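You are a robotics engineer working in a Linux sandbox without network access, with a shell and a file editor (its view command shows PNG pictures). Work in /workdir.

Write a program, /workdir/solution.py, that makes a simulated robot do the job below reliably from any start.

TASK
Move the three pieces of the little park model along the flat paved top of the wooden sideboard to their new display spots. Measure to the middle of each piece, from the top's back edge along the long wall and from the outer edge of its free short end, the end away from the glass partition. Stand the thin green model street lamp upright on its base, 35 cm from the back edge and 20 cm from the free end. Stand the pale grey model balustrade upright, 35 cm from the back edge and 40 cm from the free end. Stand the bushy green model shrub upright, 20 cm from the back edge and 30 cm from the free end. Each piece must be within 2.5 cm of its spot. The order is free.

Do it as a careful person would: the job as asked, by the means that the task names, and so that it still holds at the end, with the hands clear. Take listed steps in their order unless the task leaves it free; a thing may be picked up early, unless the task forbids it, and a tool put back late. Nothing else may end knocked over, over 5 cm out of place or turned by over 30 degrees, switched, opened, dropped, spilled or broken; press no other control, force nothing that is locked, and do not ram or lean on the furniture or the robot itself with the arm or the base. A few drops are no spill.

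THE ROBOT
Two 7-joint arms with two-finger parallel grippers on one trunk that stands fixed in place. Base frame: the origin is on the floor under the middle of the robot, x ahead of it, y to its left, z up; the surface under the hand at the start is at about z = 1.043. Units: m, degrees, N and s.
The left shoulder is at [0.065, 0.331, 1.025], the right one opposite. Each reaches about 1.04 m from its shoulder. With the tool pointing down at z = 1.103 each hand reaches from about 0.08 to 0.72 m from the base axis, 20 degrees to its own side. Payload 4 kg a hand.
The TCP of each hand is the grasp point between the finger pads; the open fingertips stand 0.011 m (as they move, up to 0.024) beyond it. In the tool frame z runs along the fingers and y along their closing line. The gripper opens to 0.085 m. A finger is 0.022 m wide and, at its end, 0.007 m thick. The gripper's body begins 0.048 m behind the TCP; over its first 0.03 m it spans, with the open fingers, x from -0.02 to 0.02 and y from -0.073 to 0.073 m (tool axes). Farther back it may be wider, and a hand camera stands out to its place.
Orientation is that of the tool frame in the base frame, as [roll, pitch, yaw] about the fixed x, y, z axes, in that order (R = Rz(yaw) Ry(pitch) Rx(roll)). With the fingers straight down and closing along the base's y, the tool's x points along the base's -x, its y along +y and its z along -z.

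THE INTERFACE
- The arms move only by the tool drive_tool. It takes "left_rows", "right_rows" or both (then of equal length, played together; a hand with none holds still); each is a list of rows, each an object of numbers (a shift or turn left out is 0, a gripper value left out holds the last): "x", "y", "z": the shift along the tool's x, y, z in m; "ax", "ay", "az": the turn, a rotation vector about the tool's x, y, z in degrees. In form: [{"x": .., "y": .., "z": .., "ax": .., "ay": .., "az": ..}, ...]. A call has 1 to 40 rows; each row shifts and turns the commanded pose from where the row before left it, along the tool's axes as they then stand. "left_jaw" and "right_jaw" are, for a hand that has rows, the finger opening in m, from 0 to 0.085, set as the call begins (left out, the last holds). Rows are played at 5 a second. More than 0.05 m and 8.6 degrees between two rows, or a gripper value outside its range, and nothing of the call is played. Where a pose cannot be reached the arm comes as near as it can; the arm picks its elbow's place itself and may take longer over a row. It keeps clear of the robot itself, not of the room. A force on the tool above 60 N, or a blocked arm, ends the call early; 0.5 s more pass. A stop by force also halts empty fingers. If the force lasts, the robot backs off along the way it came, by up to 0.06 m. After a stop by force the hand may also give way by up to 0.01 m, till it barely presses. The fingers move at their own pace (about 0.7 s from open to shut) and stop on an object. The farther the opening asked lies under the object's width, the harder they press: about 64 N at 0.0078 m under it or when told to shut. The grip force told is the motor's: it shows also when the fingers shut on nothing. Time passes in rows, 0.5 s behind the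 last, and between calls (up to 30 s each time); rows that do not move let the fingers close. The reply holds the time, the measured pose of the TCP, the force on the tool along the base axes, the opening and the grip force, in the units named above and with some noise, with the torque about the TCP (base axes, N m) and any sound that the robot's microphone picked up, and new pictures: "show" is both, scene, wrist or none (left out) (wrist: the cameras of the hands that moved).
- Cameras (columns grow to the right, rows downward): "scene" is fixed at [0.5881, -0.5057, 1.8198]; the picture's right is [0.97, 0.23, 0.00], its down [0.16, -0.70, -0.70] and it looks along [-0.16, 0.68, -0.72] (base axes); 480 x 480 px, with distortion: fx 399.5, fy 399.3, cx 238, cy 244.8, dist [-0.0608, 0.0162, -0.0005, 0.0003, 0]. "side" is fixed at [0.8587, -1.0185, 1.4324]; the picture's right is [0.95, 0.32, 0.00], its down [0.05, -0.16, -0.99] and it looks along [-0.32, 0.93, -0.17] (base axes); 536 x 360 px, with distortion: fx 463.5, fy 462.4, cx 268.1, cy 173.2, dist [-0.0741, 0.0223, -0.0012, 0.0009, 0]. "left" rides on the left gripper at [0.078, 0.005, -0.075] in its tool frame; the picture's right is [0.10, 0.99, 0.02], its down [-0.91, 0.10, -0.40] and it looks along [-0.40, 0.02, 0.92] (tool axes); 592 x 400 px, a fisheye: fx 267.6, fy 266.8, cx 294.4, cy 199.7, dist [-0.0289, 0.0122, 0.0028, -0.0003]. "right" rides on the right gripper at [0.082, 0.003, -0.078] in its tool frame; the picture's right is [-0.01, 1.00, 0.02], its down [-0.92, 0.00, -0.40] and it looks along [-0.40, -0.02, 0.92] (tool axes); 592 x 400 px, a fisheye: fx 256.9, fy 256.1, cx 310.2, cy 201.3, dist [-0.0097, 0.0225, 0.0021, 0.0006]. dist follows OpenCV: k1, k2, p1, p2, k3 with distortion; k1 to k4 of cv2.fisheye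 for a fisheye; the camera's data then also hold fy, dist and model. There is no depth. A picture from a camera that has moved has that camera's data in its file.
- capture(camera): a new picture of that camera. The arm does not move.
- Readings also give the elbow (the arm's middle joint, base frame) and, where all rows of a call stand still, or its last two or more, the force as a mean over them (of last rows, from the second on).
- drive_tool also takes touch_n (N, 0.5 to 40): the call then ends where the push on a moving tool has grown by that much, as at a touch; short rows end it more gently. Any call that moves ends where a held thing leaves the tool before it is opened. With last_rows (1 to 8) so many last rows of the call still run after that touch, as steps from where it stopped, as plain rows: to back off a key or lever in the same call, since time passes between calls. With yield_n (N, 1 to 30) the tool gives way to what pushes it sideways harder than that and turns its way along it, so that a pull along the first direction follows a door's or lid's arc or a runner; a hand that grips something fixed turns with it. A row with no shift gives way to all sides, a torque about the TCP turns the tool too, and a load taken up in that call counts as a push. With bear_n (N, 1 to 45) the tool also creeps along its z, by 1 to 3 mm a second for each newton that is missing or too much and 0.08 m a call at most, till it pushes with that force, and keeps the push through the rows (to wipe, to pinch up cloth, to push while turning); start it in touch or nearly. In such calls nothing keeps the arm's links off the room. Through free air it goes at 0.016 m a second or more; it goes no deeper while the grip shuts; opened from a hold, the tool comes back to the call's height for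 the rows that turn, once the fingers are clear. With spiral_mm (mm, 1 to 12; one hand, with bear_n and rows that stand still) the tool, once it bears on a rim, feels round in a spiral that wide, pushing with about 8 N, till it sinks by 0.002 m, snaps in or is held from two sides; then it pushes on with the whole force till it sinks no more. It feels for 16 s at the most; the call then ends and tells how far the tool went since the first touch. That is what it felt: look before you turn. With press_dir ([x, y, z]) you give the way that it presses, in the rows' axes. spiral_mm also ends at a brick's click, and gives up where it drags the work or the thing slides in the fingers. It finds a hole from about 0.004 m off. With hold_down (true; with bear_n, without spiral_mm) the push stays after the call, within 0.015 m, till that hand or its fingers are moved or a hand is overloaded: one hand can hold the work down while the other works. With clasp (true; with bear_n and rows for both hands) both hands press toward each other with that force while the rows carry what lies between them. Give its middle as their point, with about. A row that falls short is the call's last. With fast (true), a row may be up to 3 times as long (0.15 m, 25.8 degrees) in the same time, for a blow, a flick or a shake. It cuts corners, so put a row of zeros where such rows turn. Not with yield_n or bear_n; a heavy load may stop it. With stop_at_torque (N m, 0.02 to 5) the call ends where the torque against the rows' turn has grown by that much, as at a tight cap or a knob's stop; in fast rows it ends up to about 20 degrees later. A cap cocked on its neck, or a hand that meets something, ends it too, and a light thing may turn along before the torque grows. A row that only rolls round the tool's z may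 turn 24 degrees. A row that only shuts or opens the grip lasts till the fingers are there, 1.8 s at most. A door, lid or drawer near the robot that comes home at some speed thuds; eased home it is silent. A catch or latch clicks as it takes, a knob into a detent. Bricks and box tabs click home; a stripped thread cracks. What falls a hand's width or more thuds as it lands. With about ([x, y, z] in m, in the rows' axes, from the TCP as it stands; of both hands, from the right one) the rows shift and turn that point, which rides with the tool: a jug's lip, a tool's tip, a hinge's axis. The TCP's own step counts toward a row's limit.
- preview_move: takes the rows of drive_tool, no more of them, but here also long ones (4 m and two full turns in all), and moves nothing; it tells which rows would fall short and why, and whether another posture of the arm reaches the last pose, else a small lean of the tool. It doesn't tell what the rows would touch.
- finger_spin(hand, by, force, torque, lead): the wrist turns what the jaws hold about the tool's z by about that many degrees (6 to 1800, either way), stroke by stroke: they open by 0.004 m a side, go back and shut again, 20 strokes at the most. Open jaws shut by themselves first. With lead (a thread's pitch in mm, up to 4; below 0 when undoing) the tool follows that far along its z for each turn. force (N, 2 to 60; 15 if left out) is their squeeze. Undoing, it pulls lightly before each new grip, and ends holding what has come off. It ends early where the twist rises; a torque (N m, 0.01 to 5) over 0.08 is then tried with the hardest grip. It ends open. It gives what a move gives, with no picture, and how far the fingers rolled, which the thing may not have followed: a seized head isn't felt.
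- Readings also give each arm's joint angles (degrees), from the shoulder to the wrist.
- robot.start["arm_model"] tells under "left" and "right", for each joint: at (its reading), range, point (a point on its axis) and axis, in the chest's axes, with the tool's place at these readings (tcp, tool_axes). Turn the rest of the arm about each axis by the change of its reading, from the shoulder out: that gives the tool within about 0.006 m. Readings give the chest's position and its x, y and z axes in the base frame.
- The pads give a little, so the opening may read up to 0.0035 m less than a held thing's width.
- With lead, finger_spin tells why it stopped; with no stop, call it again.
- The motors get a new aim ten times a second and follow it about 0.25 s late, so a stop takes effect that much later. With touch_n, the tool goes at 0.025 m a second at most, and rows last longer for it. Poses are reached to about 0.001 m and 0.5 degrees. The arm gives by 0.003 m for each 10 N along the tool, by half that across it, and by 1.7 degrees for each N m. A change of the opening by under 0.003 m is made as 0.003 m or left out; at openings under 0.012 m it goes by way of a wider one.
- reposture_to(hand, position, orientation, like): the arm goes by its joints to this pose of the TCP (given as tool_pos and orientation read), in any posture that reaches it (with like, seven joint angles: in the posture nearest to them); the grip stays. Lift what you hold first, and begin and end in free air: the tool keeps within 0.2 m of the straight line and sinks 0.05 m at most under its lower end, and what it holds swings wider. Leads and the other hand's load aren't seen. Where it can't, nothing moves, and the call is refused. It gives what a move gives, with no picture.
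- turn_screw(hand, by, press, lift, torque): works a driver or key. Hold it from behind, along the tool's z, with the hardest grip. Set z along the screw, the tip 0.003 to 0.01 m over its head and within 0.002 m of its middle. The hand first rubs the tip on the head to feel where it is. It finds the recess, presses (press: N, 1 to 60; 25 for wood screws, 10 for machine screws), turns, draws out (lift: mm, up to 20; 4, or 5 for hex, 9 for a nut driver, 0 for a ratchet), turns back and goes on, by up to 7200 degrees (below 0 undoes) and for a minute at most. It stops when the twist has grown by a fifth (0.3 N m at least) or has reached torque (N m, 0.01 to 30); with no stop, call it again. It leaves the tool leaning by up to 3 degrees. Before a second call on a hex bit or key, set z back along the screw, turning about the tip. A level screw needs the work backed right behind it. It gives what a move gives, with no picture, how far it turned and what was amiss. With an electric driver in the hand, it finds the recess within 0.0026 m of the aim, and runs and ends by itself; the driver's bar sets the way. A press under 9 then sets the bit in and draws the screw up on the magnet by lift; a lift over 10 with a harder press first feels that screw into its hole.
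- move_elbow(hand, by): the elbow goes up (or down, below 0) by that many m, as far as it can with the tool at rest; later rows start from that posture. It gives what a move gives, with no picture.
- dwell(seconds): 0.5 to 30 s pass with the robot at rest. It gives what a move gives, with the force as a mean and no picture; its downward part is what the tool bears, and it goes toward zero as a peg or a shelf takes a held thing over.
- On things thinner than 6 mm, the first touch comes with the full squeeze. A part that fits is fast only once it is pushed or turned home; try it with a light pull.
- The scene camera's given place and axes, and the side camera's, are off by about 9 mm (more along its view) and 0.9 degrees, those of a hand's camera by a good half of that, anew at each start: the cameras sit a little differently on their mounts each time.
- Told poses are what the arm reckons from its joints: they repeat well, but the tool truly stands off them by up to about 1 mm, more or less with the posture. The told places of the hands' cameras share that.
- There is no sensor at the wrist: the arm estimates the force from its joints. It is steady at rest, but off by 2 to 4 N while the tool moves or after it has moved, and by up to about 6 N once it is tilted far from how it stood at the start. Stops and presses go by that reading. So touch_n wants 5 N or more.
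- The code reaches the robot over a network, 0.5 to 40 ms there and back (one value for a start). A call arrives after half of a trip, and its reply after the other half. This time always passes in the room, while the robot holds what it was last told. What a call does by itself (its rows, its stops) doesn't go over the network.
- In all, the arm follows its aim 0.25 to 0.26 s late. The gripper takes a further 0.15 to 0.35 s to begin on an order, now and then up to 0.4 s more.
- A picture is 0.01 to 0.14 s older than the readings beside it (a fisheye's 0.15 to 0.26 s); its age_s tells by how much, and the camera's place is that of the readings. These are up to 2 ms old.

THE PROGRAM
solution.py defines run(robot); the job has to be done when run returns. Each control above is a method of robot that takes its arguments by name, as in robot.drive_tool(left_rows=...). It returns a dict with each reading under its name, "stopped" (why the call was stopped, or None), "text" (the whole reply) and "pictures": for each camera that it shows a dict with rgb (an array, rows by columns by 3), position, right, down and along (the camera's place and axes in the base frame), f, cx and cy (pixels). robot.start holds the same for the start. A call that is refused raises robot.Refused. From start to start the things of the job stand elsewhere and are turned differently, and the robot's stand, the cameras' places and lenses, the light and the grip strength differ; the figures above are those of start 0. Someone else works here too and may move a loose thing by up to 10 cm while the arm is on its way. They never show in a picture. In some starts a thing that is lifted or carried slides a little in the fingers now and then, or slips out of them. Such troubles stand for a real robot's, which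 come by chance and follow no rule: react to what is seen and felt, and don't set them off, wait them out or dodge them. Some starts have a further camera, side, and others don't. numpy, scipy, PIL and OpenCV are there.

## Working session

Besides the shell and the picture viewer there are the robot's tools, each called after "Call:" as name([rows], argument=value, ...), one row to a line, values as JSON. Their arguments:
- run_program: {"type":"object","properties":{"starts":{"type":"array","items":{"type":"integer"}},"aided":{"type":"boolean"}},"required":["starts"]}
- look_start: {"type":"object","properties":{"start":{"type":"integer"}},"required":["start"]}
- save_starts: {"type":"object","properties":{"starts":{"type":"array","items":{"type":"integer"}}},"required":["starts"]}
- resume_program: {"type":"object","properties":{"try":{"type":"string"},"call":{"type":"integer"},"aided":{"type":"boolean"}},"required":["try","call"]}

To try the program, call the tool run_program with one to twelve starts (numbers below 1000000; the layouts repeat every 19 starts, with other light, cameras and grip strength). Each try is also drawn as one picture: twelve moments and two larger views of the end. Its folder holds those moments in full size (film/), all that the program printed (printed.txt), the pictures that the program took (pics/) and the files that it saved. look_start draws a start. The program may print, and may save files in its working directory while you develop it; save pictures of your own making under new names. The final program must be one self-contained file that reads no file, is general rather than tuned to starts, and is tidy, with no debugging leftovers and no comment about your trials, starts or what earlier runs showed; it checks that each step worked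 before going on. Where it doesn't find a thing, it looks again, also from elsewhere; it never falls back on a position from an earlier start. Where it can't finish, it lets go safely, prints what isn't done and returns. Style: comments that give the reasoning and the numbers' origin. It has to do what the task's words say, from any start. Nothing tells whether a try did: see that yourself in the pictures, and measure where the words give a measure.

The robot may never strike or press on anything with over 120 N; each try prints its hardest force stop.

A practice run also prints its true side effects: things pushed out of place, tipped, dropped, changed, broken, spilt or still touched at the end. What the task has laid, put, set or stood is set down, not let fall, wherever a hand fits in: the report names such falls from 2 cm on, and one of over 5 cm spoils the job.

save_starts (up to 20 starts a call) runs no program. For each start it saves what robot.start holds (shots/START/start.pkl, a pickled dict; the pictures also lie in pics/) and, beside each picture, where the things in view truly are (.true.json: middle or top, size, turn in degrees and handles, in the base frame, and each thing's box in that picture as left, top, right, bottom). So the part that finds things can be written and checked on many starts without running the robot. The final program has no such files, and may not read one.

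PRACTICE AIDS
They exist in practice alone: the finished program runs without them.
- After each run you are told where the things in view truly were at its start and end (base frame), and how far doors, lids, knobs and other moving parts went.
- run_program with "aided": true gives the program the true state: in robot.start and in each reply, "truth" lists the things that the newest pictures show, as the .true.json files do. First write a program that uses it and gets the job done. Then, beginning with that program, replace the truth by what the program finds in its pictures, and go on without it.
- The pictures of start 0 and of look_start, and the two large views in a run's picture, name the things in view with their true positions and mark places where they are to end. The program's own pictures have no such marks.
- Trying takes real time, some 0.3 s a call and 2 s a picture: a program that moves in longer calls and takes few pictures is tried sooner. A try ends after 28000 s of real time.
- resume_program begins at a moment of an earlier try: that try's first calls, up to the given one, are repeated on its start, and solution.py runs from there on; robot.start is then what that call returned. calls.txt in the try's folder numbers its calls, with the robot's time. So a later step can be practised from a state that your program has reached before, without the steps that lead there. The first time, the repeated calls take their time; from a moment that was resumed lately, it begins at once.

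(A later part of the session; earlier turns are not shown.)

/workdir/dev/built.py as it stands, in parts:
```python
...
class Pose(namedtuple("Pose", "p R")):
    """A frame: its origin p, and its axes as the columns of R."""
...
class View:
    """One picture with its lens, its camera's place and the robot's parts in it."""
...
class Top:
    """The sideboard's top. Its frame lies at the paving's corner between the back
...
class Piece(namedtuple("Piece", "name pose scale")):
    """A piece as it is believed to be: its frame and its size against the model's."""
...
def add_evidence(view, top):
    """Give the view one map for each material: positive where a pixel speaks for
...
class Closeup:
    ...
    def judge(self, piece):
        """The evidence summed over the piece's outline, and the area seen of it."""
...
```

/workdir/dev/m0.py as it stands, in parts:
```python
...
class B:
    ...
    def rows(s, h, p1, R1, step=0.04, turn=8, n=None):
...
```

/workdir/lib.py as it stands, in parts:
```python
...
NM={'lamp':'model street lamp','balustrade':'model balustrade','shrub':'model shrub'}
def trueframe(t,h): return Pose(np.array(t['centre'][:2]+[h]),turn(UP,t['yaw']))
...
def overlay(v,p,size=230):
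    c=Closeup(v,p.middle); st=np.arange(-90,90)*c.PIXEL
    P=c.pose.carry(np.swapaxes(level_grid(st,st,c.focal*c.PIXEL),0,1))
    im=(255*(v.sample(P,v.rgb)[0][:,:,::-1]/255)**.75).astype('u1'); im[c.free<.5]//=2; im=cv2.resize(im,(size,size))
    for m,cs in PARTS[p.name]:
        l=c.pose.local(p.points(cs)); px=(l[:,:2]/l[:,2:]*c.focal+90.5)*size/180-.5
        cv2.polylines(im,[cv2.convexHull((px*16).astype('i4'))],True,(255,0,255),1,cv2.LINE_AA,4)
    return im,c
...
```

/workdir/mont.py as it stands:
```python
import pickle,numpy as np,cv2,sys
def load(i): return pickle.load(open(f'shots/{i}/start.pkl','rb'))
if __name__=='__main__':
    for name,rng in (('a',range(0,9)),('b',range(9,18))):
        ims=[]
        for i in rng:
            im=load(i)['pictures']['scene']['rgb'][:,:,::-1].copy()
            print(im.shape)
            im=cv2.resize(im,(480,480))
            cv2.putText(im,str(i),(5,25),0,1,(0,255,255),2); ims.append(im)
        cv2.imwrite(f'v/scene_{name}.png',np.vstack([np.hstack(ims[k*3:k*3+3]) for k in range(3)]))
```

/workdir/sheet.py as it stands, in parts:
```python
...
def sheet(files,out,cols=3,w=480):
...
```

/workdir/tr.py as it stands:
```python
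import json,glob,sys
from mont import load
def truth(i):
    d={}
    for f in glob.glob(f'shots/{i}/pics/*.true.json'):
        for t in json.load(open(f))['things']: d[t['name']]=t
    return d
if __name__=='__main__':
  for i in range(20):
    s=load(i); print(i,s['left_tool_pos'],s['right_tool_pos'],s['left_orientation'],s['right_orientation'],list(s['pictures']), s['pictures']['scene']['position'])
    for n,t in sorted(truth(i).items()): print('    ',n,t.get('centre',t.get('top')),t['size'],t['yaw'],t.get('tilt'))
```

```bash
cd /workdir && cat dev/f_job.py
```

```text
# ---------------------------------------------------------------- the job

def lookout(x, y, z, heading, tilt):
    return Pose(np.array([x, y, z]), attitude(heading, tilt))


# All well above the pieces and close to the robot, so they are safe before the walls
# are known. The survey's headings and tilts differ so that the mount errors show.
PARKED = {"left": lookout(0.42, 0.33, 1.36, -10, 55), "right": lookout(0.38, -0.36, 1.36, 40, 62)}
SURVEY = [("right", lookout(0.42, -0.33, 1.36, 0, 50)), ("right", lookout(0.64, -0.20, 1.28, 0, 30)),
          ("right", lookout(0.58, -0.02, 1.31, 55, 55)), ("left", lookout(0.42, 0.33, 1.36, 0, 50)),
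          ("left", lookout(0.58, 0.05, 1.30, -35, 45)), ("left", lookout(0.58, 0.22, 1.31, 45, 45)),
          ("left", lookout(0.60, 0.38, 1.31, 5, 30))]
SEARCH = [("left", lookout(0.50, 0.36, 1.30, 0, 50)), ("left", lookout(0.45, 0.25, 1.29, 20, 25)),
          ("left", lookout(0.55, 0.02, 1.30, -20, 35)), ("right", lookout(0.52, -0.15, 1.30, 20, 45)),
          ("right", lookout(0.55, -0.28, 1.29, -10, 25))]

ON_SPOT = 0.015   # leaves a centimetre of the tolerance for the error of measuring
MOST_MOVES = 16   # three are needed; the rest is for pieces that slip or get moved


class Job:
    def __init__(self, robot):
        self.robot, self.reading = robot, robot.start
        self.arms = {hand: Arm(robot.start, hand) for hand in HANDS}
        self.active = "right"  # the hand that may be away from its parking place
        self.mounts, self.top, self.pieces = {}, None, {}
        self.lost = set(SPOTS)

    # ---- moving

    def pose(self, hand):
        return tool_pose(self.reading, hand)

    def drive(self, hand, way, speed=0.2, **options):
        """Go through the poses in straight lines; returns why it stopped early, or None."""
        here, rows = self.pose(hand), []
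        for target in way:
            for pose in here.steps_to(target, speed / 5, 8):  # 5 rows a second, of 8.6 degrees at most
                step = np.concatenate([here.local(pose.p), here.turn_to(pose)])
                rows.append(dict(zip(("x", "y", "z", "ax", "ay", "az"), step.tolist())))
                here = pose
        rows.append({})  # the arm lags and pictures are late: let it come to rest
        for first in range(0, len(rows), 40):
            self.reading = self.robot.drive_tool(**{hand + "_rows": rows[first:first + 40]}, **options)
            if self.reading["stopped"]:
                return self.reading["stopped"]
        return None

    def go(self, hand, way, speed=0.2, **options):
        """Drive, and make sure that the tool got there."""
        stopped = self.drive(hand, way, speed, **options)
        here = self.pose(hand)
        if stopped or np.linalg.norm(here.p - way[-1].p) > 0.008 or np.linalg.norm(here.turn_to(way[-1])) > 4:
            raise Trouble(f"the {hand} hand did not arrive: {stopped or 'it fell short'}")

    def reaches(self, hand, way):
        """Ask the robot whether the arm can follow these poses from where it is."""
        poses = [self.pose(hand)] + way
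        rows = [dict(zip(("x", "y", "z", "ax", "ay", "az"), np.concatenate([a.local(b.p), a.turn_to(b)]).tolist()))
                for a, b in zip(poses, poses[1:])]
        return "fall short" not in self.robot.preview_move(**{hand + "_rows": rows})["text"]

    def jaws(self, hand, opening):
        self.reading = self.robot.drive_tool(**{hand + "_rows": [{}], hand + "_jaw": float(np.clip(opening, 0, OPEN))})
        return self.reading[hand + "_grip_width"]

    def holding(self, hand):
        """The jaws are never told to shut fully, so a grip force means a thing in them."""
        return self.reading[hand + "_gripper_force"] > 8

    def unfold(self, hand):
        """Go by the joints to the parking place: elbow up, camera on top, joints mid-range."""
        pose = PARKED[hand]
        self.reading = self.robot.reposture_to(
            hand=hand, position=pose.p.tolist(), like=[50, -25, 25, 85, 25, 75, -20],
            orientation=Rotation.from_matrix(pose.R).as_euler("xyz", degrees=True).tolist())
        self.go(hand, [pose])

    def travel(self, hand, target, opening=OPEN):
        """Take an empty hand to a pose above the pieces, with the other one parked."""
        if hand != self.active:
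            self.travel(self.active, PARKED[self.active])
            self.active = hand
        if not self.reaches(hand, [target]):
            self.unfold(hand)
        self.go(hand, [target], **{hand + "_jaw": opening})

    # ---- seeing

    def snap(self, camera):
        picture = self.robot.capture(camera=camera)["pictures"][camera]
        balls = np.vstack([arm.balls(self.reading) for arm in self.arms.values()])
        return View(camera, picture, balls, self.mounts.get(camera, np.zeros(6)))

    def look(self):
        """Pictures of this moment from both hands and the scene camera."""
        return [view for view in map(self.snap, self.mounts) if add_evidence(view, self.top)]

    def survey(self):
        """Calibrate, and find the top and the pieces; if the top stays unclear, look from elsewhere."""
        views = []
        for lookouts in (SURVEY, SEARCH):
            for hand, pose in lookouts:
                self.travel(hand, pose)
                views.append(self.snap(hand))
            views.append(self.snap("scene"))
            try:
                self.mounts, height, paved_points = calibrate(views)
                self.top = find_top(views, height, paved_points)
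                break
            except Trouble:
                if lookouts is SEARCH:
                    raise
        self.find([view for view in views[-6:] if add_evidence(view, self.top)], SPOTS)

    def find(self, views, names):
        for name in list(names):
            piece = locate(views, self.top, name, self.pieces.get(name))
            if piece is None:
                self.lost.add(name)
            else:
                self.pieces[name] = piece
                self.lost.discard(name)

    def watch(self, *closely):
        """Look; measure the named pieces afresh, and any other that no longer fits its place."""
        views = self.look()
        fits = {name: match(views, piece) for name, piece in self.pieces.items()}
        doubtful = {name for name, fit in fits.items() if fit is not None and fit < CLEAR_MATCH[name]}
        self.find(views, sorted(doubtful | self.lost | set(closely)))

    def search(self):
        for hand, pose in SEARCH:
            if self.lost:
                self.travel(hand, pose)
                self.watch()

    # ---- deciding

    def offset(self, name):
        return np.linalg.norm((self.pieces[name].middle - self.top.spot(*SPOTS[name]))[:2])

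    def unplaced(self, limit):
        return [name for name, piece in self.pieces.items()
                if name not in self.lost and (piece.lean > 45 or self.offset(name) > limit)]

    def plan(self, piece, ends):
        """The best move of either hand that leaves the piece in one of these poses, or None."""
        moves = []
        for hand, idle in (HANDS, HANDS[::-1]):
            obstacles = [piece_balls(other) for other in self.pieces.values() if other.name != piece.name]
            obstacles.append(placed(PARKED[idle], hand_balls(OPEN)))
            moves.append(Planner(self.top, self.arms[hand], piece, np.vstack(obstacles)).best_move(ends))
        return min(filter(None, moves), key=lambda move: move.cost + 2 * (move.hand != self.active), default=None)

    def plan_home(self, piece):
        return self.plan(piece, all_round(self.top.spot(*SPOTS[piece.name])))

    def plan_halt(self, piece):
        """A move to open paving from where a new grasp can take the piece home, or None."""
        others = np.array([other.middle for other in self.pieces.values() if other.name != piece.name]).reshape(-1, 3)
        places = [place for place in self.top.grid(0.1, 0.12).reshape(-1, 3) if (cdist([place], others) > 0.17).all()]
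        lying = Pose((piece.pose.p - piece.middle) * (1, 1, 0) + (piece.pose.p[2] - self.top.height) * UP, piece.pose.R)
        for rest in [UPRIGHT] + [lying] * int(piece.lean > 45):
            for place in sorted(places, key=lambda place: np.linalg.norm(place - piece.middle))[:8]:
                ends = all_round(place, rest, 30)
                while move := self.plan(piece, ends):
                    if self.plan_home(piece.at(move.stations[-1])):
                        return move
                    ends = [end for end in ends if end is not move.stations[-1]]
        return None

    def choose(self, names):
        """The easiest move; the lamp is preferred, being the one most in the others' way."""
        moves = [move for move in (self.plan_home(self.pieces[name]) for name in names) if move]
        if moves:
            return min(moves, key=lambda move: move.cost - 8 * (move.piece.name == "lamp"))
        return next(filter(None, (self.plan_halt(self.pieces[name]) for name in names)), None)

    # ---- one move

    def confirm(self, move, before, limit):
        """Look again. Gives the piece's pose, if all still stands as the move was planned for."""
        self.watch(move.piece.name)
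        if move.piece.name in self.lost:
            raise Trouble(f"the {move.piece.name} is no longer seen")
        for name, old in before.items():
            new = self.pieces[name]
            if np.linalg.norm(new.middle - old.middle) > (limit if name == move.piece.name else 0.015):
                raise Trouble(f"the {name} is not where it was")
        seen = self.pieces[move.piece.name].pose
        # The lamp looks alike from front and back, so a half turn of it is no turn.
        twins = [seen.times(Pose(np.zeros(3), turn(UP, half))) for half in (0, 180 * (move.piece.name == "lamp"))]
        seen = min(twins, key=lambda pose: np.linalg.norm(move.piece.pose.turn_to(pose)))
        if np.linalg.norm(move.piece.pose.turn_to(seen)) > 12:
            raise Trouble(f"the {move.piece.name} is turned from how it was")
        return seen

    def grip(self, move):
        """Close on the piece with the hold's squeeze, and check the width of what is held."""
        hand, hold = move.hand, move.hold
        expected = hold.width * move.piece.scale[0]
        asked = expected - hold.squeeze
        width = self.jaws(hand, asked)
        if width - hold.squeeze < asked - 0.002:  # thinner than it looked
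            width = self.jaws(hand, max(width - hold.squeeze, 0.002))
        if not self.holding(hand) or abs(width - expected) > 0.005 + 0.1 * expected:
            raise Trouble(f"no proper grip on the {move.piece.name}: the jaws stand at {width * 1000:.0f} mm")

    def inspect(self, move):
        """The move with its grasp as the pictures now show it, if the piece has shifted in the hand."""
        tool = self.pose(move.hand)
        believed = move.piece.at(tool.times(move.grasp.inverse()))
        views = self.look()
        seen = refine(views, refine(views, believed, loose=True), loose=True)
        shifted = (np.linalg.norm(seen.middle - believed.middle) > 0.004
                   or np.linalg.norm(believed.pose.turn_to(seen.pose)[:2]) > 3)  # more than the fit's noise
        if shifted and (match(views, seen) or 0) > LEAST_MATCH[seen.name]:
            return move._replace(grasp=seen.pose.inverse().times(tool))
        return move

    def in_hand(self, move):
        return move.piece.at(self.pose(move.hand).times(move.grasp.inverse()))

    def carry(self, move):
        """Lift the piece and take it along its route, looking at it after each leg; set it down."""
        hand = move.hand
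        path = carry_path(move.piece, move.grasp, move.stations, self.top)
        legs = [path[:1]] + [path[k:k + 10] for k in range(1, len(path), 10)]
        try:
            for leg in legs:
                if leg is not legs[0] and self.in_hand(move).lowest < self.top.height + 0.007:
                    raise Trouble(f"the {move.piece.name} has slid in the fingers")
                self.go(hand, leg, 0.04 if leg is legs[0] else 0.13)
                if not self.holding(hand):
                    raise Trouble(f"the {move.piece.name} has left the fingers")
                move = self.inspect(move)
            self.level(move, move.stations[-1])
        finally:
            if self.holding(hand):
                self.lower(move)
            self.pieces[move.piece.name] = self.resting(self.in_hand(move))

    def level(self, move, end):
        """Make up for any shift in the hand, so that the piece hangs square over its place."""
        self.go(move.hand, [end.times(move.grasp).shifted(0.012 * UP)], 0.04)

    def resting(self, piece):
        """The nearest way of resting on the top for a piece that is let go."""
        rest = max(RESTS[piece.name], key=lambda rest: rest.R[2] @ piece.pose.R[2])
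        yaw = bearing(piece.pose.R[:, 0]) if rest is UPRIGHT else bearing(piece.pose.R[:, 2]) - bearing(rest.R[:, 2])
        return piece.at(Pose(np.append(piece.pose.p[:2], self.top.height), turn(UP, yaw)).times(rest))

    def lower(self, move):
        """Sink slowly till the top takes the piece. The force reading drifts by some
        newtons, so a touch that comes too high counts only if it comes again."""
        for _ in range(2):
            drop = self.in_hand(move).lowest - self.top.height
            touched = self.drive(move.hand, [self.pose(move.hand).shifted(-(drop + 0.006) * UP)], 0.008, touch_n=6)
            if not touched or self.in_hand(move).lowest < self.top.height + 0.003:
                break

    def withdraw(self, hand, distance):
        near = self.pose(hand).backed(distance)
        self.go(hand, [near], 0.06)
        self.go(hand, [hover_over(near, self.arms[hand], self.top)], 0.15)

    def perform(self, move):
        hand, name, before = move.hand, move.piece.name, dict(self.pieces)
        tool = move.piece.pose.times(move.grasp)
        self.travel(hand, hover_over(tool.backed(STANDOFF), self.arms[hand], self.top), move.hold.opening)
        self.confirm(move, before, 0.010)
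        way_out = 0.0
        try:
            self.go(hand, [tool.backed(STANDOFF)], 0.08)
            seen = self.confirm(move, before, 0.010)
            tool = Pose(seen.times(move.grasp).p, tool.R)
            way_out = STANDOFF
            self.go(hand, [tool.backed(STANDOFF), tool], 0.025, touch_n=9)
            self.confirm(move, dict(self.pieces), 0.007)
            try:
                self.grip(move)
                grasp = seen.inverse().times(self.pose(hand))
                self.carry(move._replace(grasp=grasp, stations=[seen] + move.stations[1:]))
            finally:
                self.jaws(hand, move.hold.opening)
        finally:
            self.withdraw(hand, way_out)
            self.watch(name)

    # ---- the whole

    def work(self):
        for hand in HANDS[::-1]:
            self.unfold(hand)
        self.survey()
        for _ in range(MOST_MOVES):
            try:
                self.search()
                if not self.unplaced(ON_SPOT):
                    self.travel(self.active, PARKED[self.active])
                    self.watch(*SPOTS)
                    self.search()
                    if not self.unplaced(ON_SPOT):
                        return
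                move = self.choose(self.unplaced(ON_SPOT))
                if move is None:
                    print("No safe grasp and route is found for what is left.")
                    return
                self.perform(move)
            except (Trouble, self.robot.Refused) as trouble:
                print(f"Planning anew: {trouble}")

    def report(self):
        for name in SPOTS:
            if name in self.lost:
                print(f"NOT DONE: the {name} is not found.")
                continue
            piece = self.pieces[name]
            from_back, from_end = self.top.measure(piece.middle)
            print(f"{'NOT DONE' if name in self.unplaced(TOLERANCE) else 'Done'}: the {name} "
                  f"{'lies' if piece.lean > 45 else 'stands'} {from_back * 100:.1f} cm from the back edge "
                  f"and {from_end * 100:.1f} cm from the free end.")


def run(robot):
    job = Job(robot)
    try:
        job.work()
        job.travel(job.active, PARKED[job.active])
    except (Trouble, robot.Refused) as trouble:
        print(f"Stopped: {trouble}")
    job.report()
```

```bash
cd /workdir && cat dev/z_debug.py lib.py sheet.py
```

```text
# ---- development logging
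import pickle as _pk, time as _tm
_LOG=[]; _T={}; _F=open('dbg.txt','w')
_NM={'lamp':'model street lamp','balustrade':'model balustrade','shrub':'model shrub'}
def _p(*a): print(*a,file=_F,flush=True)
def _err(p):
    t=_T.get(_NM[p.name])
    if not t: return f"{p.middle.round(3)} l{p.lean:.0f}"
    return f"e{np.round((p.middle-t['centre'])*1e3).astype(int).tolist()} y{wrap(bearing(p.pose.R[:,0])-t['yaw']):.0f} l{p.lean:.0f}/{t['tilt']}"
def _wrap(name,after=None,before=None):
    f=getattr(Job,name)
    def g(self,*a,**k):
        if before: before(self,*a,**k)
        try: r=f(self,*a,**k)
        except Trouble as e:
            if name=='perform': _p('  TROUBLE',e)
            raise
        if after: after(self,r,*a,**k)
        return r
    setattr(Job,name,g)
def _snap(self,camera):
    r=self.robot.capture(camera=camera)
    for t in r.get('truth') or []: _T[t['name']]=t
    balls=np.vstack([arm.balls(self.reading) for arm in self.arms.values()])
    _LOG.append((camera,r['pictures'][camera],balls,dict(_T)))
    return View(camera,r['pictures'][camera],balls,self.mounts.get(camera,np.zeros(6)))
Job.snap=_snap
def _found(s,r,views,names): _p(f"  [{len(_LOG)}] t{s.reading['t']:.0f}",' | '.join(f"{n[:4]} LOST" if n in s.lost else f"{n[:4]} {_err(s.pieces[n])} q{match(views,s.pieces[n]) or 0:.2f}" for n in names))
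_wrap('find',_found)
def _perf(s,m):
    a,b=[x.times(m.grasp) for x in (m.stations[0],m.stations[-1])]
    _p(f"MOVE {m.piece.name} {m.hand} c{m.cost:.1f} t{np.degrees(np.arccos(-m.grasp.R[2,2])):.0f} rel{wrap(bearing(m.grasp.R[:,1])+90):.0f} h{wrap(bearing(a.R[:,1])+90):.0f}>{wrap(bearing(b.R[:,1])+90):.0f} n{len(m.stations)}")
_wrap('perform',None,_perf)
def _g(s,h): return f"w{s.reading[h+'_grip_width']} f{s.reading[h+'_gripper_force']}"
_wrap('grip',lambda s,r,m:_p('  grip',_g(s,m.hand),'q',np.round(s.reading[m.hand+'_joint angles']).astype(int).tolist()))
_wrap('inspect',lambda s,r,m:_p(f"  [{len(_LOG)}] hand {'SHIFT' if r is not m else ''}",_err(s.in_hand(r)),f"low{(s.in_hand(r).lowest-s.top.height)*1e3:.0f}",_g(s,m.hand)))
_wrap('lower',lambda s,r,m:_p(f"  lowered {(s.in_hand(m).lowest-s.top.height)*1e3:.1f}",bool(s.reading['stopped']),s.reading[m.hand+'_ft_force']))
_wrap('drive',lambda s,r,h,*a,**k:r and k.get('touch_n')!=6 and _p('  STOP',r,_g(s,h),[l for l in s.reading['text'].split('\n') if 'sound' in l or 'heard' in l]))
_wrap('unfold',lambda s,r,h:s.top and _p('  UNFOLD',h))
def _rep(s,r):
    _pk.dump(dict(log=_LOG,mounts=s.mounts,top=s.top and (tuple(s.top.frame),s.top.depth,s.top.length),scales={n:p.scale for n,p in s.pieces.items()}),open('log.pkl','wb'))
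    if _T:
        t=_T['sideboard top']; F=Pose(np.array(t['top']),turn(UP,t['yaw']+90))
        _p('FINAL',[(n[:4],round(float(np.linalg.norm(F.local(_T[_NM[n]]['centre'])[:2]-(.25-a,b-.28))*1e3)),_T[_NM[n]]['tilt']) for n,(a,b) in SPOTS.items()])
_wrap('report',_rep)
import glob,os
_src=''.join(open(f).read() for f in sorted(glob.glob('/workdir/dev/[a-h]_*.py')))
open('/workdir/dev/built.py','w').write(_src)
exec(compile(_src,'/workdir/dev/built.py','exec'))
import pickle,time
from mont import load
from tr import truth
def survey(i):
    s=load(i); arms=[Arm(s,h) for h in HANDS]
    L=pickle.load(open(f'runs/005_start{i}/views.pkl','rb'))
    return [View(e['cam'],e['pic'],np.vstack([a.balls(e['state']) for a in arms])) for e in L[:9]]
IDS=[0,1,2,3,4,5,6,7,8,9,11,13]
def topframe(T):
    t=T['sideboard top']; return Pose(np.array(t['top']),turn(UP,t['yaw']+90))
def calviews(i):
    m,h,pts=pickle.load(open('cal.pkl','rb'))[i]; V=survey(i)
    s=load(i); balls=np.vstack([Arm(s,k).balls(s) for k in HANDS])
    V+=[View(c,s['pictures'][c],balls) for c in ('left','right')]
    for v in V: v.remount(m[v.camera])
    return V,h,pts
NM={'lamp':'model street lamp','balustrade':'model balustrade','shrub':'model shrub'}
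def trueframe(t,h): return Pose(np.array(t['centre'][:2]+[h]),turn(UP,t['yaw']))
def gettop(i):
    f,d,l=pickle.load(open('tops.pkl','rb'))[i]; return Top(Pose(*f),d,l)
def overlay(v,p,size=230):
    c=Closeup(v,p.middle); st=np.arange(-90,90)*c.PIXEL
    P=c.pose.carry(np.swapaxes(level_grid(st,st,c.focal*c.PIXEL),0,1))
    im=(255*(v.sample(P,v.rgb)[0][:,:,::-1]/255)**.75).astype('u1'); im[c.free<.5]//=2; im=cv2.resize(im,(size,size))
    for m,cs in PARTS[p.name]:
        l=c.pose.local(p.points(cs)); px=(l[:,:2]/l[:,2:]*c.focal+90.5)*size/180-.5
        cv2.polylines(im,[cv2.convexHull((px*16).astype('i4'))],True,(255,0,255),1,cv2.LINE_AA,4)
    return im,c
def trueworld(i):
    T=truth(i); F=topframe(T); top=Top(Pose(F.carry([.245,-.269,0]),F.R),.52,.938)
    return top,{n:Piece(n,trueframe(T[NM[n]],top.height),np.array(T[NM[n]]['size'])/SIZES[n]) for n in SPOTS}
def descr(m):
    if m is None: return 'NONE'
    a,b=[s.times(m.grasp) for s in (m.stations[0],m.stations[-1])]
    return f"{m.hand[0]} c{m.cost:.1f} t{np.degrees(np.arccos(-m.grasp.R[2,2])):.0f} rel{wrap(bearing(m.grasp.R[:,1])+90):.0f} h{wrap(bearing(a.R[:,1])+90):.0f}>{wrap(bearing(b.R[:,1])+90):.0f} n{len(m.stations)}"
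import sys,glob,cv2,numpy as np,os
def sheet(files,out,cols=3,w=480):
    ims=[]
    for f in files:
        im=cv2.imread(f) if isinstance(f,str) else f
        im=cv2.resize(im,(w,int(w*400/592)),interpolation=cv2.INTER_AREA)
        if isinstance(f,str): cv2.putText(im,os.path.basename(f)[:-4],(2,15),0,.5,(0,255,255),1)
        ims.append(im)
    while len(ims)%cols: ims.append(ims[0]*0)
    cv2.imwrite(out,np.vstack([np.hstack(ims[k:k+cols]) for k in range(0,len(ims),cols)]))
if __name__=='__main__': sheet(sys.argv[1:],'v/t.png')
```

```bash
cd /workdir && cat runs/008_start18/dbg.txt | cut -c1-220; ls runs/008_start18 runs/008_start18/pics | head -30
```

```text
  [8] t34 lamp e[-2, 1, 0] y179 l0/0 q0.70 | balu e[-2, 2, 0] y1 l0/0 q0.84 | shru e[-2, 5, 0] y-1 l0/0 q0.76
MOVE lamp left c2.8 t35 rel-150 h-24>-45 n3
  [11] t56 lamp e[-3, 3, 0] y-179 l0/0 q0.59
  [14] t57 lamp e[-3, 2, 0] y180 l0/0 q0.62
  [17] t62 balu e[-2, 0, 0] y0 l0/0 q0.64 | lamp e[-2, 2, 0] y-179 l0/0 q0.36
  grip w0.0231 f18.9 q [-29, 14, -3, 76, -27, 69, 56]
  [20] hand  e[-2, 3, -1] y180 l0/1 low17 w0.0231 f17.8
  [23] hand  e[-2, 3, -1] y-180 l0/1 low17 w0.0231 f18.3
  [26] hand  e[-1, 3, -1] y180 l0/0 low18 w0.0231 f18.1
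  [29] hand  e[0, 4, -2] y-180 l0/1 low17 w0.0231 f18.1
  lowered -0.3 True [2.3, -1.2, 1.3]
  [32] t86 lamp e[0, 2, 0] y-180 l0/0 q0.70
MOVE balustrade left c0.7 t20 rel80 h11>-25 n2
  [35] t92 balu e[-2, 2, 0] y1 l0/0 q0.91
  [38] t94 balu e[-2, 2, 0] y0 l0/0 q0.90
  [41] t98 balu e[-2, 0, 0] y-0 l0/0 q0.79
  grip w0.0255 f17.8 q [2, 20, -17, 75, 16, 69, -32]
  [44] hand  e[-3, 3, 1] y0 l0/0 low18 w0.0255 f17.9
  [47] hand  e[-1, 4, 0] y-0 l0/0 low18 w0.0255 f17.8
  lowered 0.0 True [1.6, -0.2, 1.8]
  [50] t113 balu e[-1, 1, 0] y1 l0/0 q0.94 | lamp e[0, 0, 0] y175 l0/0 q0.43
MOVE shrub left c21.4 t60 rel-80 h74>-80 n3
  [53] t120 shru e[-3, 3, 0] y-1 l0/0 q0.64
  [56] t123 shru e[-2, 1, 0] y0 l0/0 q0.65
  [59] t128 shru LOST
  [62] t133 shru e[-2, 3, 0] y-1 l0/0 q0.63
  TROUBLE the shrub is no longer seen
MOVE shrub left c18.3 t60 rel-80 h74>-80 n3
  [65] t136 shru e[-2, 3, 0] y-0 l0/0 q0.65
  [68] t139 shru e[-2, 0, 0] y-1 l0/0 q0.62
  [71] t143 shru LOST
  [74] t149 shru e[-1, 2, 0] y-1 l0/0 q0.65
  TROUBLE the shrub is no longer seen
MOVE shrub left c17.2 t60 rel-80 h74>-80 n3
  [77] t152 shru e[-2, 2, 0] y-1 l0/0 q0.64
  [80] t155 shru e[-2, 1, 0] y1 l0/0 q0.62
  [83] t159 shru LOST
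  [86] t165 shru e[-2, 4, 0] y0 l0/0 q0.62
  TROUBLE the shrub is no longer seen
MOVE shrub left c20.0 t60 rel-80 h75>-80 n3
  [89] t168 shru e[-2, 2, 0] y-1 l0/0 q0.64
  [92] t171 shru e[-1, 0, 0] y-0 l0/0 q0.65
  [95] t176 shru LOST
  [98] t181 shru e[-2, 4, 0] y0 l0/0 q0.63
  TROUBLE the shrub is no longer seen
MOVE shrub left c19.5 t60 rel-80 h75>-80 n3
  [101] t184 shru e[-2, 3, 0] y-0 l0/0 q0.64
  [104] t187 shru e[-2, 2, 0] y-1 l0/0 q0.63
  [107] t192 shru LOST
  [110] t197 shru e[-2, 3, 0] y-0 l0/0 q0.64
  TROUBLE the shrub is no longer seen
MOVE shrub left c18.4 t60 rel-80 h75>-80 n3
  [113] t200 shru e[-2, 2, 0] y-1 l0/0 q0.65
  [116] t203 shru e[-1, 1, 0] y-0 l0/0 q0.64
  [119] t208 shru e[-2, 2, 0] y-0 l0/0 q0.37
  grip w0.0615 f18.2 q [6, 56, 9, 36, 51, 77, -84]
  [122] hand SHIFT e[-1, 3, -5] y-0 l3/0 low12 w0.0615 f17.7
  [125] hand SHIFT e[-1, 2, -2] y-0 l3/0 low16 w0.0615 f17.8
  [128] hand  e[0, 3, -3] y-0 l3/0 low15 w0.0615 f17.6
  [131] hand SHIFT e[1, 2, -4] y1 l3/0 low15 w0.0615 f17.9
  lowered -2.2 True [1.5, -2.0, 2.7]
  [134] t231 shru e[1, 1, 0] y1 l0/0 q0.65
  [137] t234 balu e[0, 0, 0] y0 l0/0 q0.79 | lamp e[1, 1, 0] y-179 l0/0 q0.55 | shru e[1, 2, 0] y1 l0/0 q0.59
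FINAL [('lamp', 2, 0), ('balu', 4, 0), ('shru', 3, 0)]
runs/008_start18:
calls.txt
dbg.txt
film
film.png
log.pkl
pics
printed.txt
solution.py

runs/008_start18/pics:
000_left.json
000_left.png
000_right.json
000_right.png
000_scene.json
000_scene.png
000_side.json
000_side.png
009_right.json
009_right.png
013_right.json
013_right.png
016_right.json
016_right.png
022_left.json
022_left.png
025_left.json
025_left.png
029_left.json
```

```bash
cd /workdir && cat runs/008_start1/dbg.txt | cut -c1-220
```

```text
  [8] t34 lamp e[0, -1, -1] y-179 l0/0 q0.59 | balu e[-1, 0, 1] y-0 l0/0 q0.78 | shru e[-1, -1, -1] y1 l0/0 q0.67
MOVE lamp left c1.5 t35 rel-150 h-33>-45 n2
  [11] t56 lamp e[-1, -1, -1] y179 l0/0 q0.56 | shru e[-2, 0, -1] y-0 l0/0 q0.60
  [14] t59 lamp e[-1, -1, -1] y180 l0/0 q0.55 | shru e[-1, 0, -1] y-1 l0/0 q0.59
  [17] t66 lamp e[-1, -1, -1] y-180 l0/0 q0.31 | shru e[-2, 0, -1] y1 l0/0 q0.56
  grip w0.0223 f18.1 q [5, -1, 11, 93, -24, 62, 46]
  [20] hand  e[0, 1, -1] y180 l0/1 low17 w0.0223 f18.5
  [23] hand  e[0, 0, -1] y179 l0/1 low18 w0.0223 f18.7
  [26] hand  e[0, 0, -1] y179 l0/1 low19 w0.0223 f18.5
  lowered -0.3 True [0.3, 1.6, -1.5]
  [29] t86 lamp e[0, 0, -1] y179 l0/0 q0.66
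MOVE shrub left c6.7 t45 rel110 h-12>-25 n2
  [32] t95 shru e[-1, -1, -1] y1 l0/0 q0.61
  [35] t98 shru e[-2, 0, -1] y-0 l0/0 q0.63
  [38] t102 shru e[-1, 0, -1] y-1 l0/0 q0.67
  grip w0.059 f18.2 q [-19, 43, 4, 48, -33, 53, 45]
  [41] hand  e[-5, 1, -1] y1 l0/1 low14 w0.059 f17.5
  [44] hand SHIFT e[-1, -1, -1] y-1 l0/0 low18 w0.059 f17.6
  [47] hand  e[-1, -1, 0] y-1 l1/0 low17 w0.059 f16.9
  [50] hand  e[-1, -1, 0] y-1 l0/1 low19 w0.059 f17.3
  lowered 0.3 True [-0.8, -0.2, -0.4]
  [53] t123 shru e[0, -1, -1] y0 l0/0 q0.70
MOVE balustrade left c12.4 t40 rel130 h71>-20 n2
  [56] t129 balu e[-1, 0, 1] y-1 l0/0 q0.87
  [59] t131 balu e[-1, 0, 1] y0 l0/0 q0.90
  [62] t135 balu e[0, 1, 1] y-1 l0/0 q0.73
  grip w0.0263 f18.8 q [26, 26, 52, 83, 13, 54, -58]
  [65] hand  e[-1, -1, 1] y0 l0/0 low18 w0.0263 f18.7
  STOP stopped in row 5 (left hand): the held thing left the tool; the commanded pose is now the measured one w0.0191 f0.0 []
  [68] t145 balu e[-1, -1, 1] y0 l0/0 q0.91
  TROUBLE the left hand did not arrive: stopped in row 5 (left hand): the held thing left the tool; the commanded pose is now the measured one
MOVE balustrade left c0.2 t20 rel90 h21>-30 n2
  [71] t151 balu e[-1, -1, 1] y-0 l0/0 q0.68
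  [74] t153 balu e[0, -1, 1] y0 l0/0 q0.76
  [77] t158 balu e[0, -3, 1] y-0 l0/0 q0.53
  grip w0.0266 f20.7 q [-1, 22, 27, 73, -12, 67, 6]
  [80] hand SHIFT e[1, -2, 1] y1 l4/0 low15 w0.0266 f21.0
  [83] hand  e[0, -2, 1] y1 l4/0 low17 w0.0266 f20.9
  [86] hand SHIFT e[3, -10, 3] y-1 l15/0 low-9 w0.0274 f22.1
  lowered 9.7 True [-1.0, -1.8, -0.2]
  [89] t179 balu e[0, -1, 1] y0 l0/0 q0.91
MOVE balustrade left c0.2 t20 rel90 h-31>-30 n2
  [92] t184 balu e[0, -2, 1] y-0 l0/0 q0.94
  [95] t186 balu e[0, -1, 1] y-0 l0/0 q0.92
  [98] t191 balu e[0, -3, 1] y-0 l0/0 q0.85
  grip w0.0266 f21.0 q [25, 19, 6, 76, -6, 66, 12]
  [101] hand  e[1, 1, 1] y-0 l0/0 low18 w0.0266 f20.8
  [104] hand  e[1, 1, 0] y-0 l0/0 low17 w0.0266 f20.9
  lowered 0.1 True [-1.0, 0.1, -3.1]
  [107] t204 balu e[0, -1, 1] y-0 l0/0 q0.94
  [110] t206 balu e[0, -1, 1] y-0 l0/0 q0.76 | lamp e[-1, -1, -1] y-179 l0/0 q0.55 | shru e[0, -1, -1] y-0 l0/0 q0.70
FINAL [('lamp', 1, 0), ('balu', 1, 0), ('shru', 2, 0)]
```

```bash
cd /workdir && grep -n "jaw" runs/008_start1/calls.txt | cut -c1-200 | head -40; wc -l runs/008_start1/calls.txt; sed -n 1,6p runs/008_start1/calls.txt | cut -c1-200
```

```text
198 runs/008_start1/calls.txt
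1 5.5 s reposture_to
2 6.5 s drive_tool
3 15.4 s reposture_to
4 16.3 s drive_tool
5 16.3 s preview_move
6 18.2 s drive_tool
```

```bash
cd /workdir && sed -n 98,125p runs/008_start1/calls.txt | tr '\n' ';'; ls runs
```

```text
98 123.2 s drive_tool;99 123.3 s capture;100 123.3 s capture;101 123.4 s capture;102 125.3 s preview_move;103 128.8 s drive_tool;104 128.9 s capture;105 128.9 s capture;106 129.0 s capture;107 131.0 s drive_tool;108 131.1 s capture;109 131.1 s capture;110 131.2 s capture;111 135.3 s drive_tool;112 135.3 s capture;113 135.3 s capture;114 135.4 s capture;115 137.6 s drive_tool;116 138.9 s drive_tool;117 138.9 s capture;118 139.0 s capture;119 139.1 s capture;120 140.8 s drive_tool;121 141.9 s drive_tool;122 144.0 s drive_tool;123 145.3 s drive_tool;124 145.4 s capture;125 145.4 s capture;002_start0
002_start14
002_start9
003_start1
004_start10
005_start0
005_start1
005_start11
005_start13
005_start2
005_start3
005_start4
005_start5
005_start6
005_start7
005_start8
005_start9
006_start9
007_start29
008_start1
008_start18
```

```bash
cd /workdir && cp solution.py /tmp/keep.py && cat > solution.py <<'E'
def run(robot):
    def j(w,n=1):
        r=robot.drive_tool(left_rows=[{}]*n,left_jaw=w)
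        print(w,n,r['t'],r['left_grip_width'],r['left_gripper_force'])
    for w in (.025,.022,.019,.019,.016,.013,.005,0): j(w)
    j(.05)
    j(.016);j(.05);j(.013);j(.05);j(.019,10);j(.05);j(.0)
E
```

```text
(no output)
```

Call:
resume_program(try="008_start1", call=114, aided=true)

```text
start 1: the program ran to its end; ended at 155 s after 16 calls; force stops 0; side effects: model stairs is still touched; picture: runs/009_start1/film.png
truly, at the start (base frame, m): model street lamp middle [0.52, 0.267, 1.117], turned -64.0 degrees; sideboard top top [0.657, -0.054, 1.044], turned -88.0 degrees; model balustrade middle [0.606, 0.536, 1.087], turned -59.0 degrees; model shrub middle [0.843, 0.5, 1.08], turned -123.0 degrees; rolling pin middle [0.486, 0.709, 1.105], turned 2.0 degrees
truly, at the end (base frame, m): model street lamp middle [0.561, -0.137, 1.117], turned -74.0 degrees; sideboard top top [0.657, -0.054, 1.044], turned -88.0 degrees; model balustrade middle [0.606, 0.536, 1.087], turned -59.0 degrees; model shrub middle [0.708, -0.032, 1.08], turned -135.0 degrees; rolling pin middle [0.486, 0.709, 1.105], turned 2.0 degrees; silicone spatula middle [0.444, 0.816, 1.031], turned -42.0 degrees; colouring pot middle [0.625, 0.833, 1.448], turned -89.0 degrees; colouring pot middle [0.529, 0.84, 1.453], turned -73.0 degrees; colouring pot middle [0.518, 0.901, 1.403], turned -93.0 degrees
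0.025 1 136.6 0.0263 26.5
0.022 1 137.8 0.0263 19.2
0.019 1 138.5 0.0263 19.8
0.019 1 139.2 0.0263 20.0
0.016 1 140.4 0.0263 31.7
0.013 1 141.2 0.0263 31.7
0.005 1 141.9 0.0263 31.3
0 1 142.6 0.0263 31.2
0.05 1 143.9 0.05 0.0
0.016 1 145.3 0.0263 28.9
0.05 1 146.4 0.0504 0.0
0.013 1 147.7 0.0263 31.5
0.05 1 149.0 0.05 0.1
0.019 10 152.0 0.0263 19.0
0.05 1 153.3 0.0504 0.1
0.0 1 154.6 0.0263 31.7
```

```bash
cd /workdir && cp /tmp/keep.py solution.py && cat >> lib.py <<'E'
def runlog(folder):
    D=pickle.load(open(f'runs/{folder}/log.pkl','rb')); f,d,l=D['top']; top=Top(Pose(*f),d,l)
    def views(n,k=3):
        V=[View(c,p,b,D['mounts'].get(c,np.zeros(6))) for c,p,b,_ in D['log'][n-k:n]]
        return [v for v in V if add_evidence(v,top)],D['log'][n-1][3]
    return D,top,views
E
cat > t20.py <<'E'
from lib import *
from sheet import sheet
D,top,views=runlog('008_start1')
ims=[]
for n in (77,80,83,86):
    V,T=views(n); print(n,T[NM['balustrade']])
    for v in V: ims.append(v.rgb[:,:,::-1].copy())
sheet(ims,'v/t.png',3,520)
E
python3 t20.py
```

```text
77 {'name': 'model balustrade', 'centre': [0.617, 0.474, 1.087], 'size': [0.127, 0.071, 0.087], 'yaw': -69.0, 'tilt': 0, 'foot_top_z': [1.044, 1.131]}
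80 {'name': 'model balustrade', 'centre': [0.618, 0.472, 1.105], 'size': [0.127, 0.071, 0.087], 'yaw': -69.0, 'tilt': 0, 'foot_top_z': [1.061, 1.149]}
83 {'name': 'model balustrade', 'centre': [0.579, 0.225, 1.107], 'size': [0.127, 0.071, 0.087], 'yaw': -99.0, 'tilt': 0, 'foot_top_z': [1.063, 1.151]}
86 {'name': 'model balustrade', 'centre': [0.552, 0.062, 1.087], 'size': [0.127, 0.071, 0.087], 'yaw': -119.0, 'tilt': 0, 'foot_top_z': [1.044, 1.131]}
```

View /workdir/v/t.png

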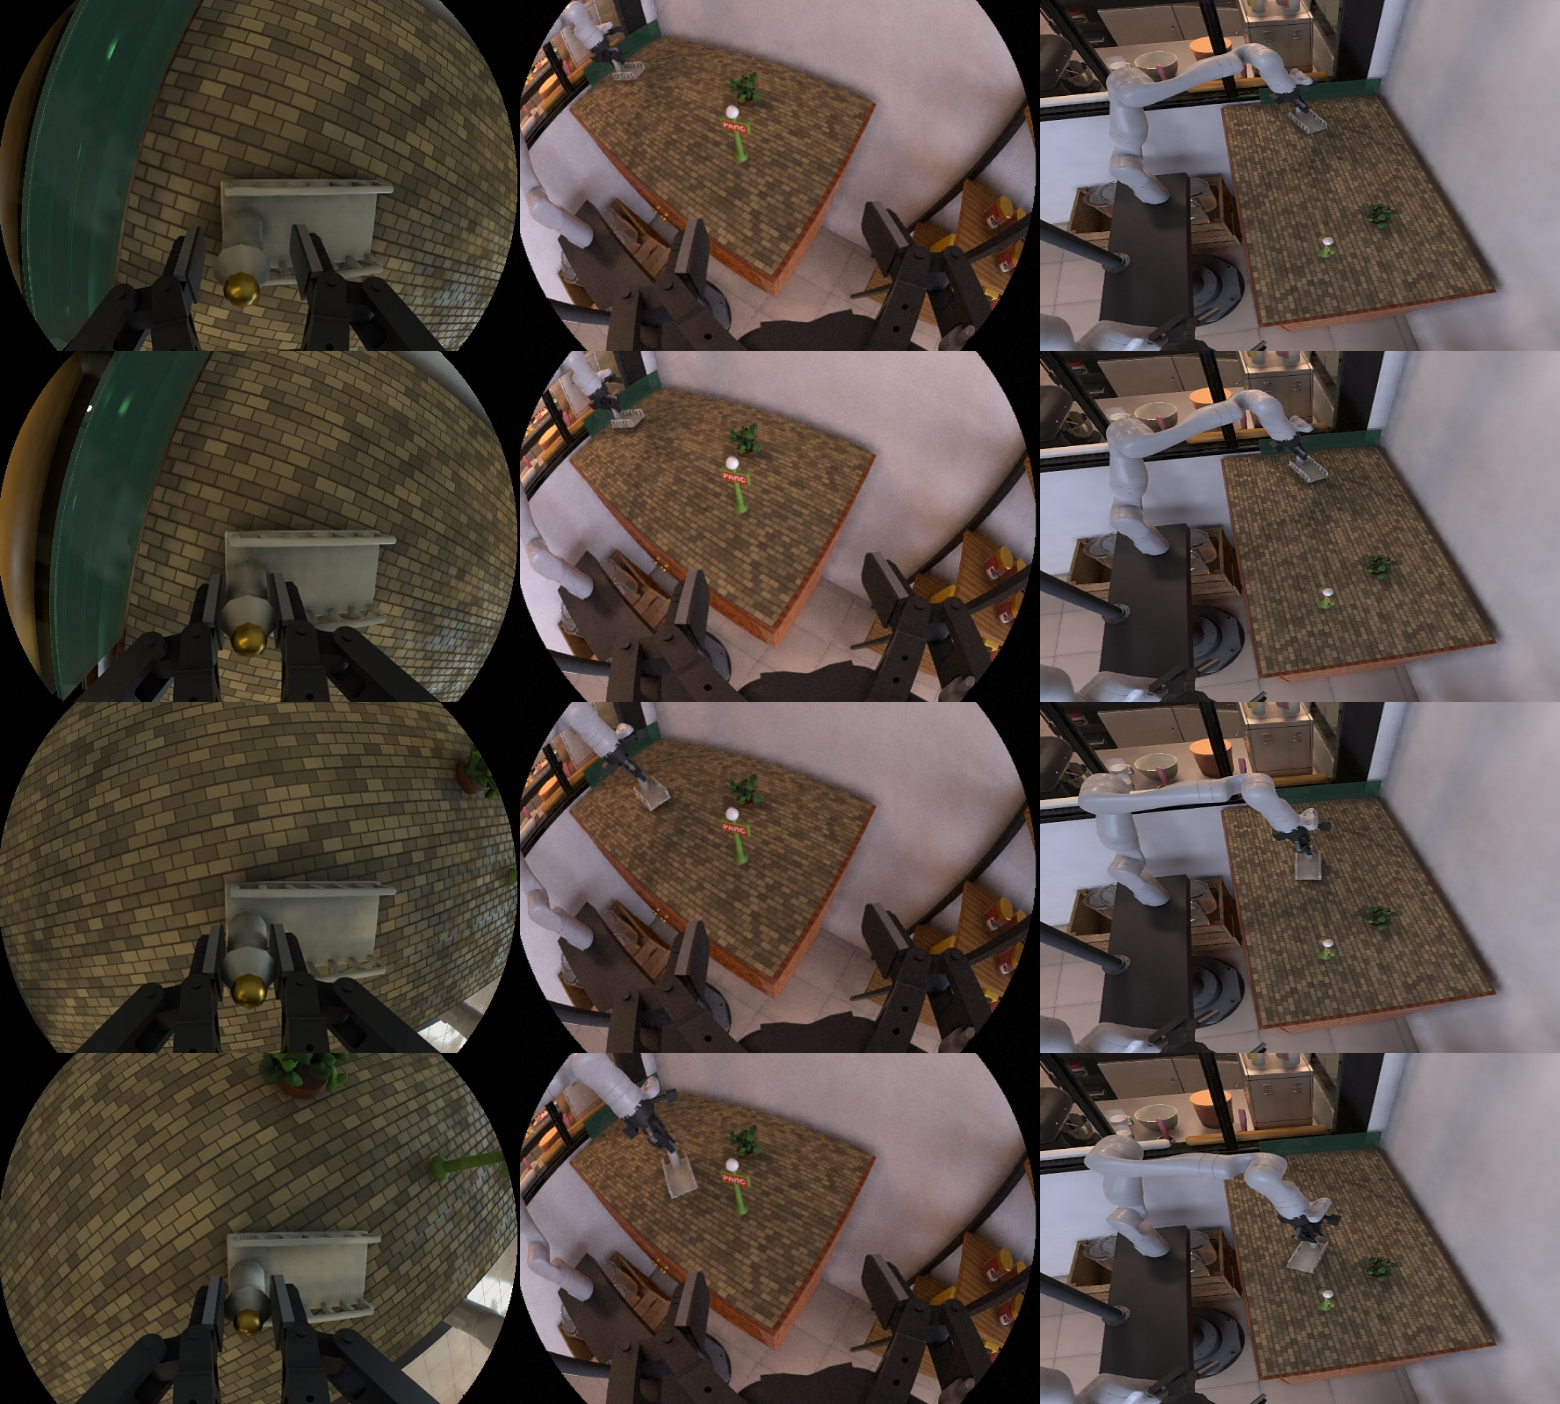

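```bash
cd /workdir && cat > t21.py <<'E'
from lib import *
import sys
def show(run,ns,name,mats):
    D,top,views=runlog(run); rows=[]
    for n in ns:
        V,T=views(n); p=Piece(name,trueframe(T[NM[name]],T[NM[name]]['foot_top_z'][0]),D['scales'][name]); ims=[]
        for v in V:
            im,c=overlay(v,p,250); t=c.judge(p); 
            e=np.maximum.reduce([c.maps[m] for m in mats])
            e=cv2.resize(np.clip(128+e*127,0,255).astype('u1'),(250,250)); cv2.putText(im,f"{v.camera} {t[0]/max(t[1],1):.2f} {t[1]:.0f}",(2,15),0,.5,(0,255,255),1)
            ims+=[im,np.dstack([e]*3)]
        while len(ims)<6: ims.append(ims[0]*0)
        rows.append(np.hstack(ims))
    return rows
if __name__=='__main__':
  cv2.imwrite('v/t.png',np.vstack(show('008_start18',(56,59),'shrub',['leaf'])+show('008_start1',(14,17),'lamp',['lime','white','sign'])))
E
python3 t21.py
```

```text
(no output)
```

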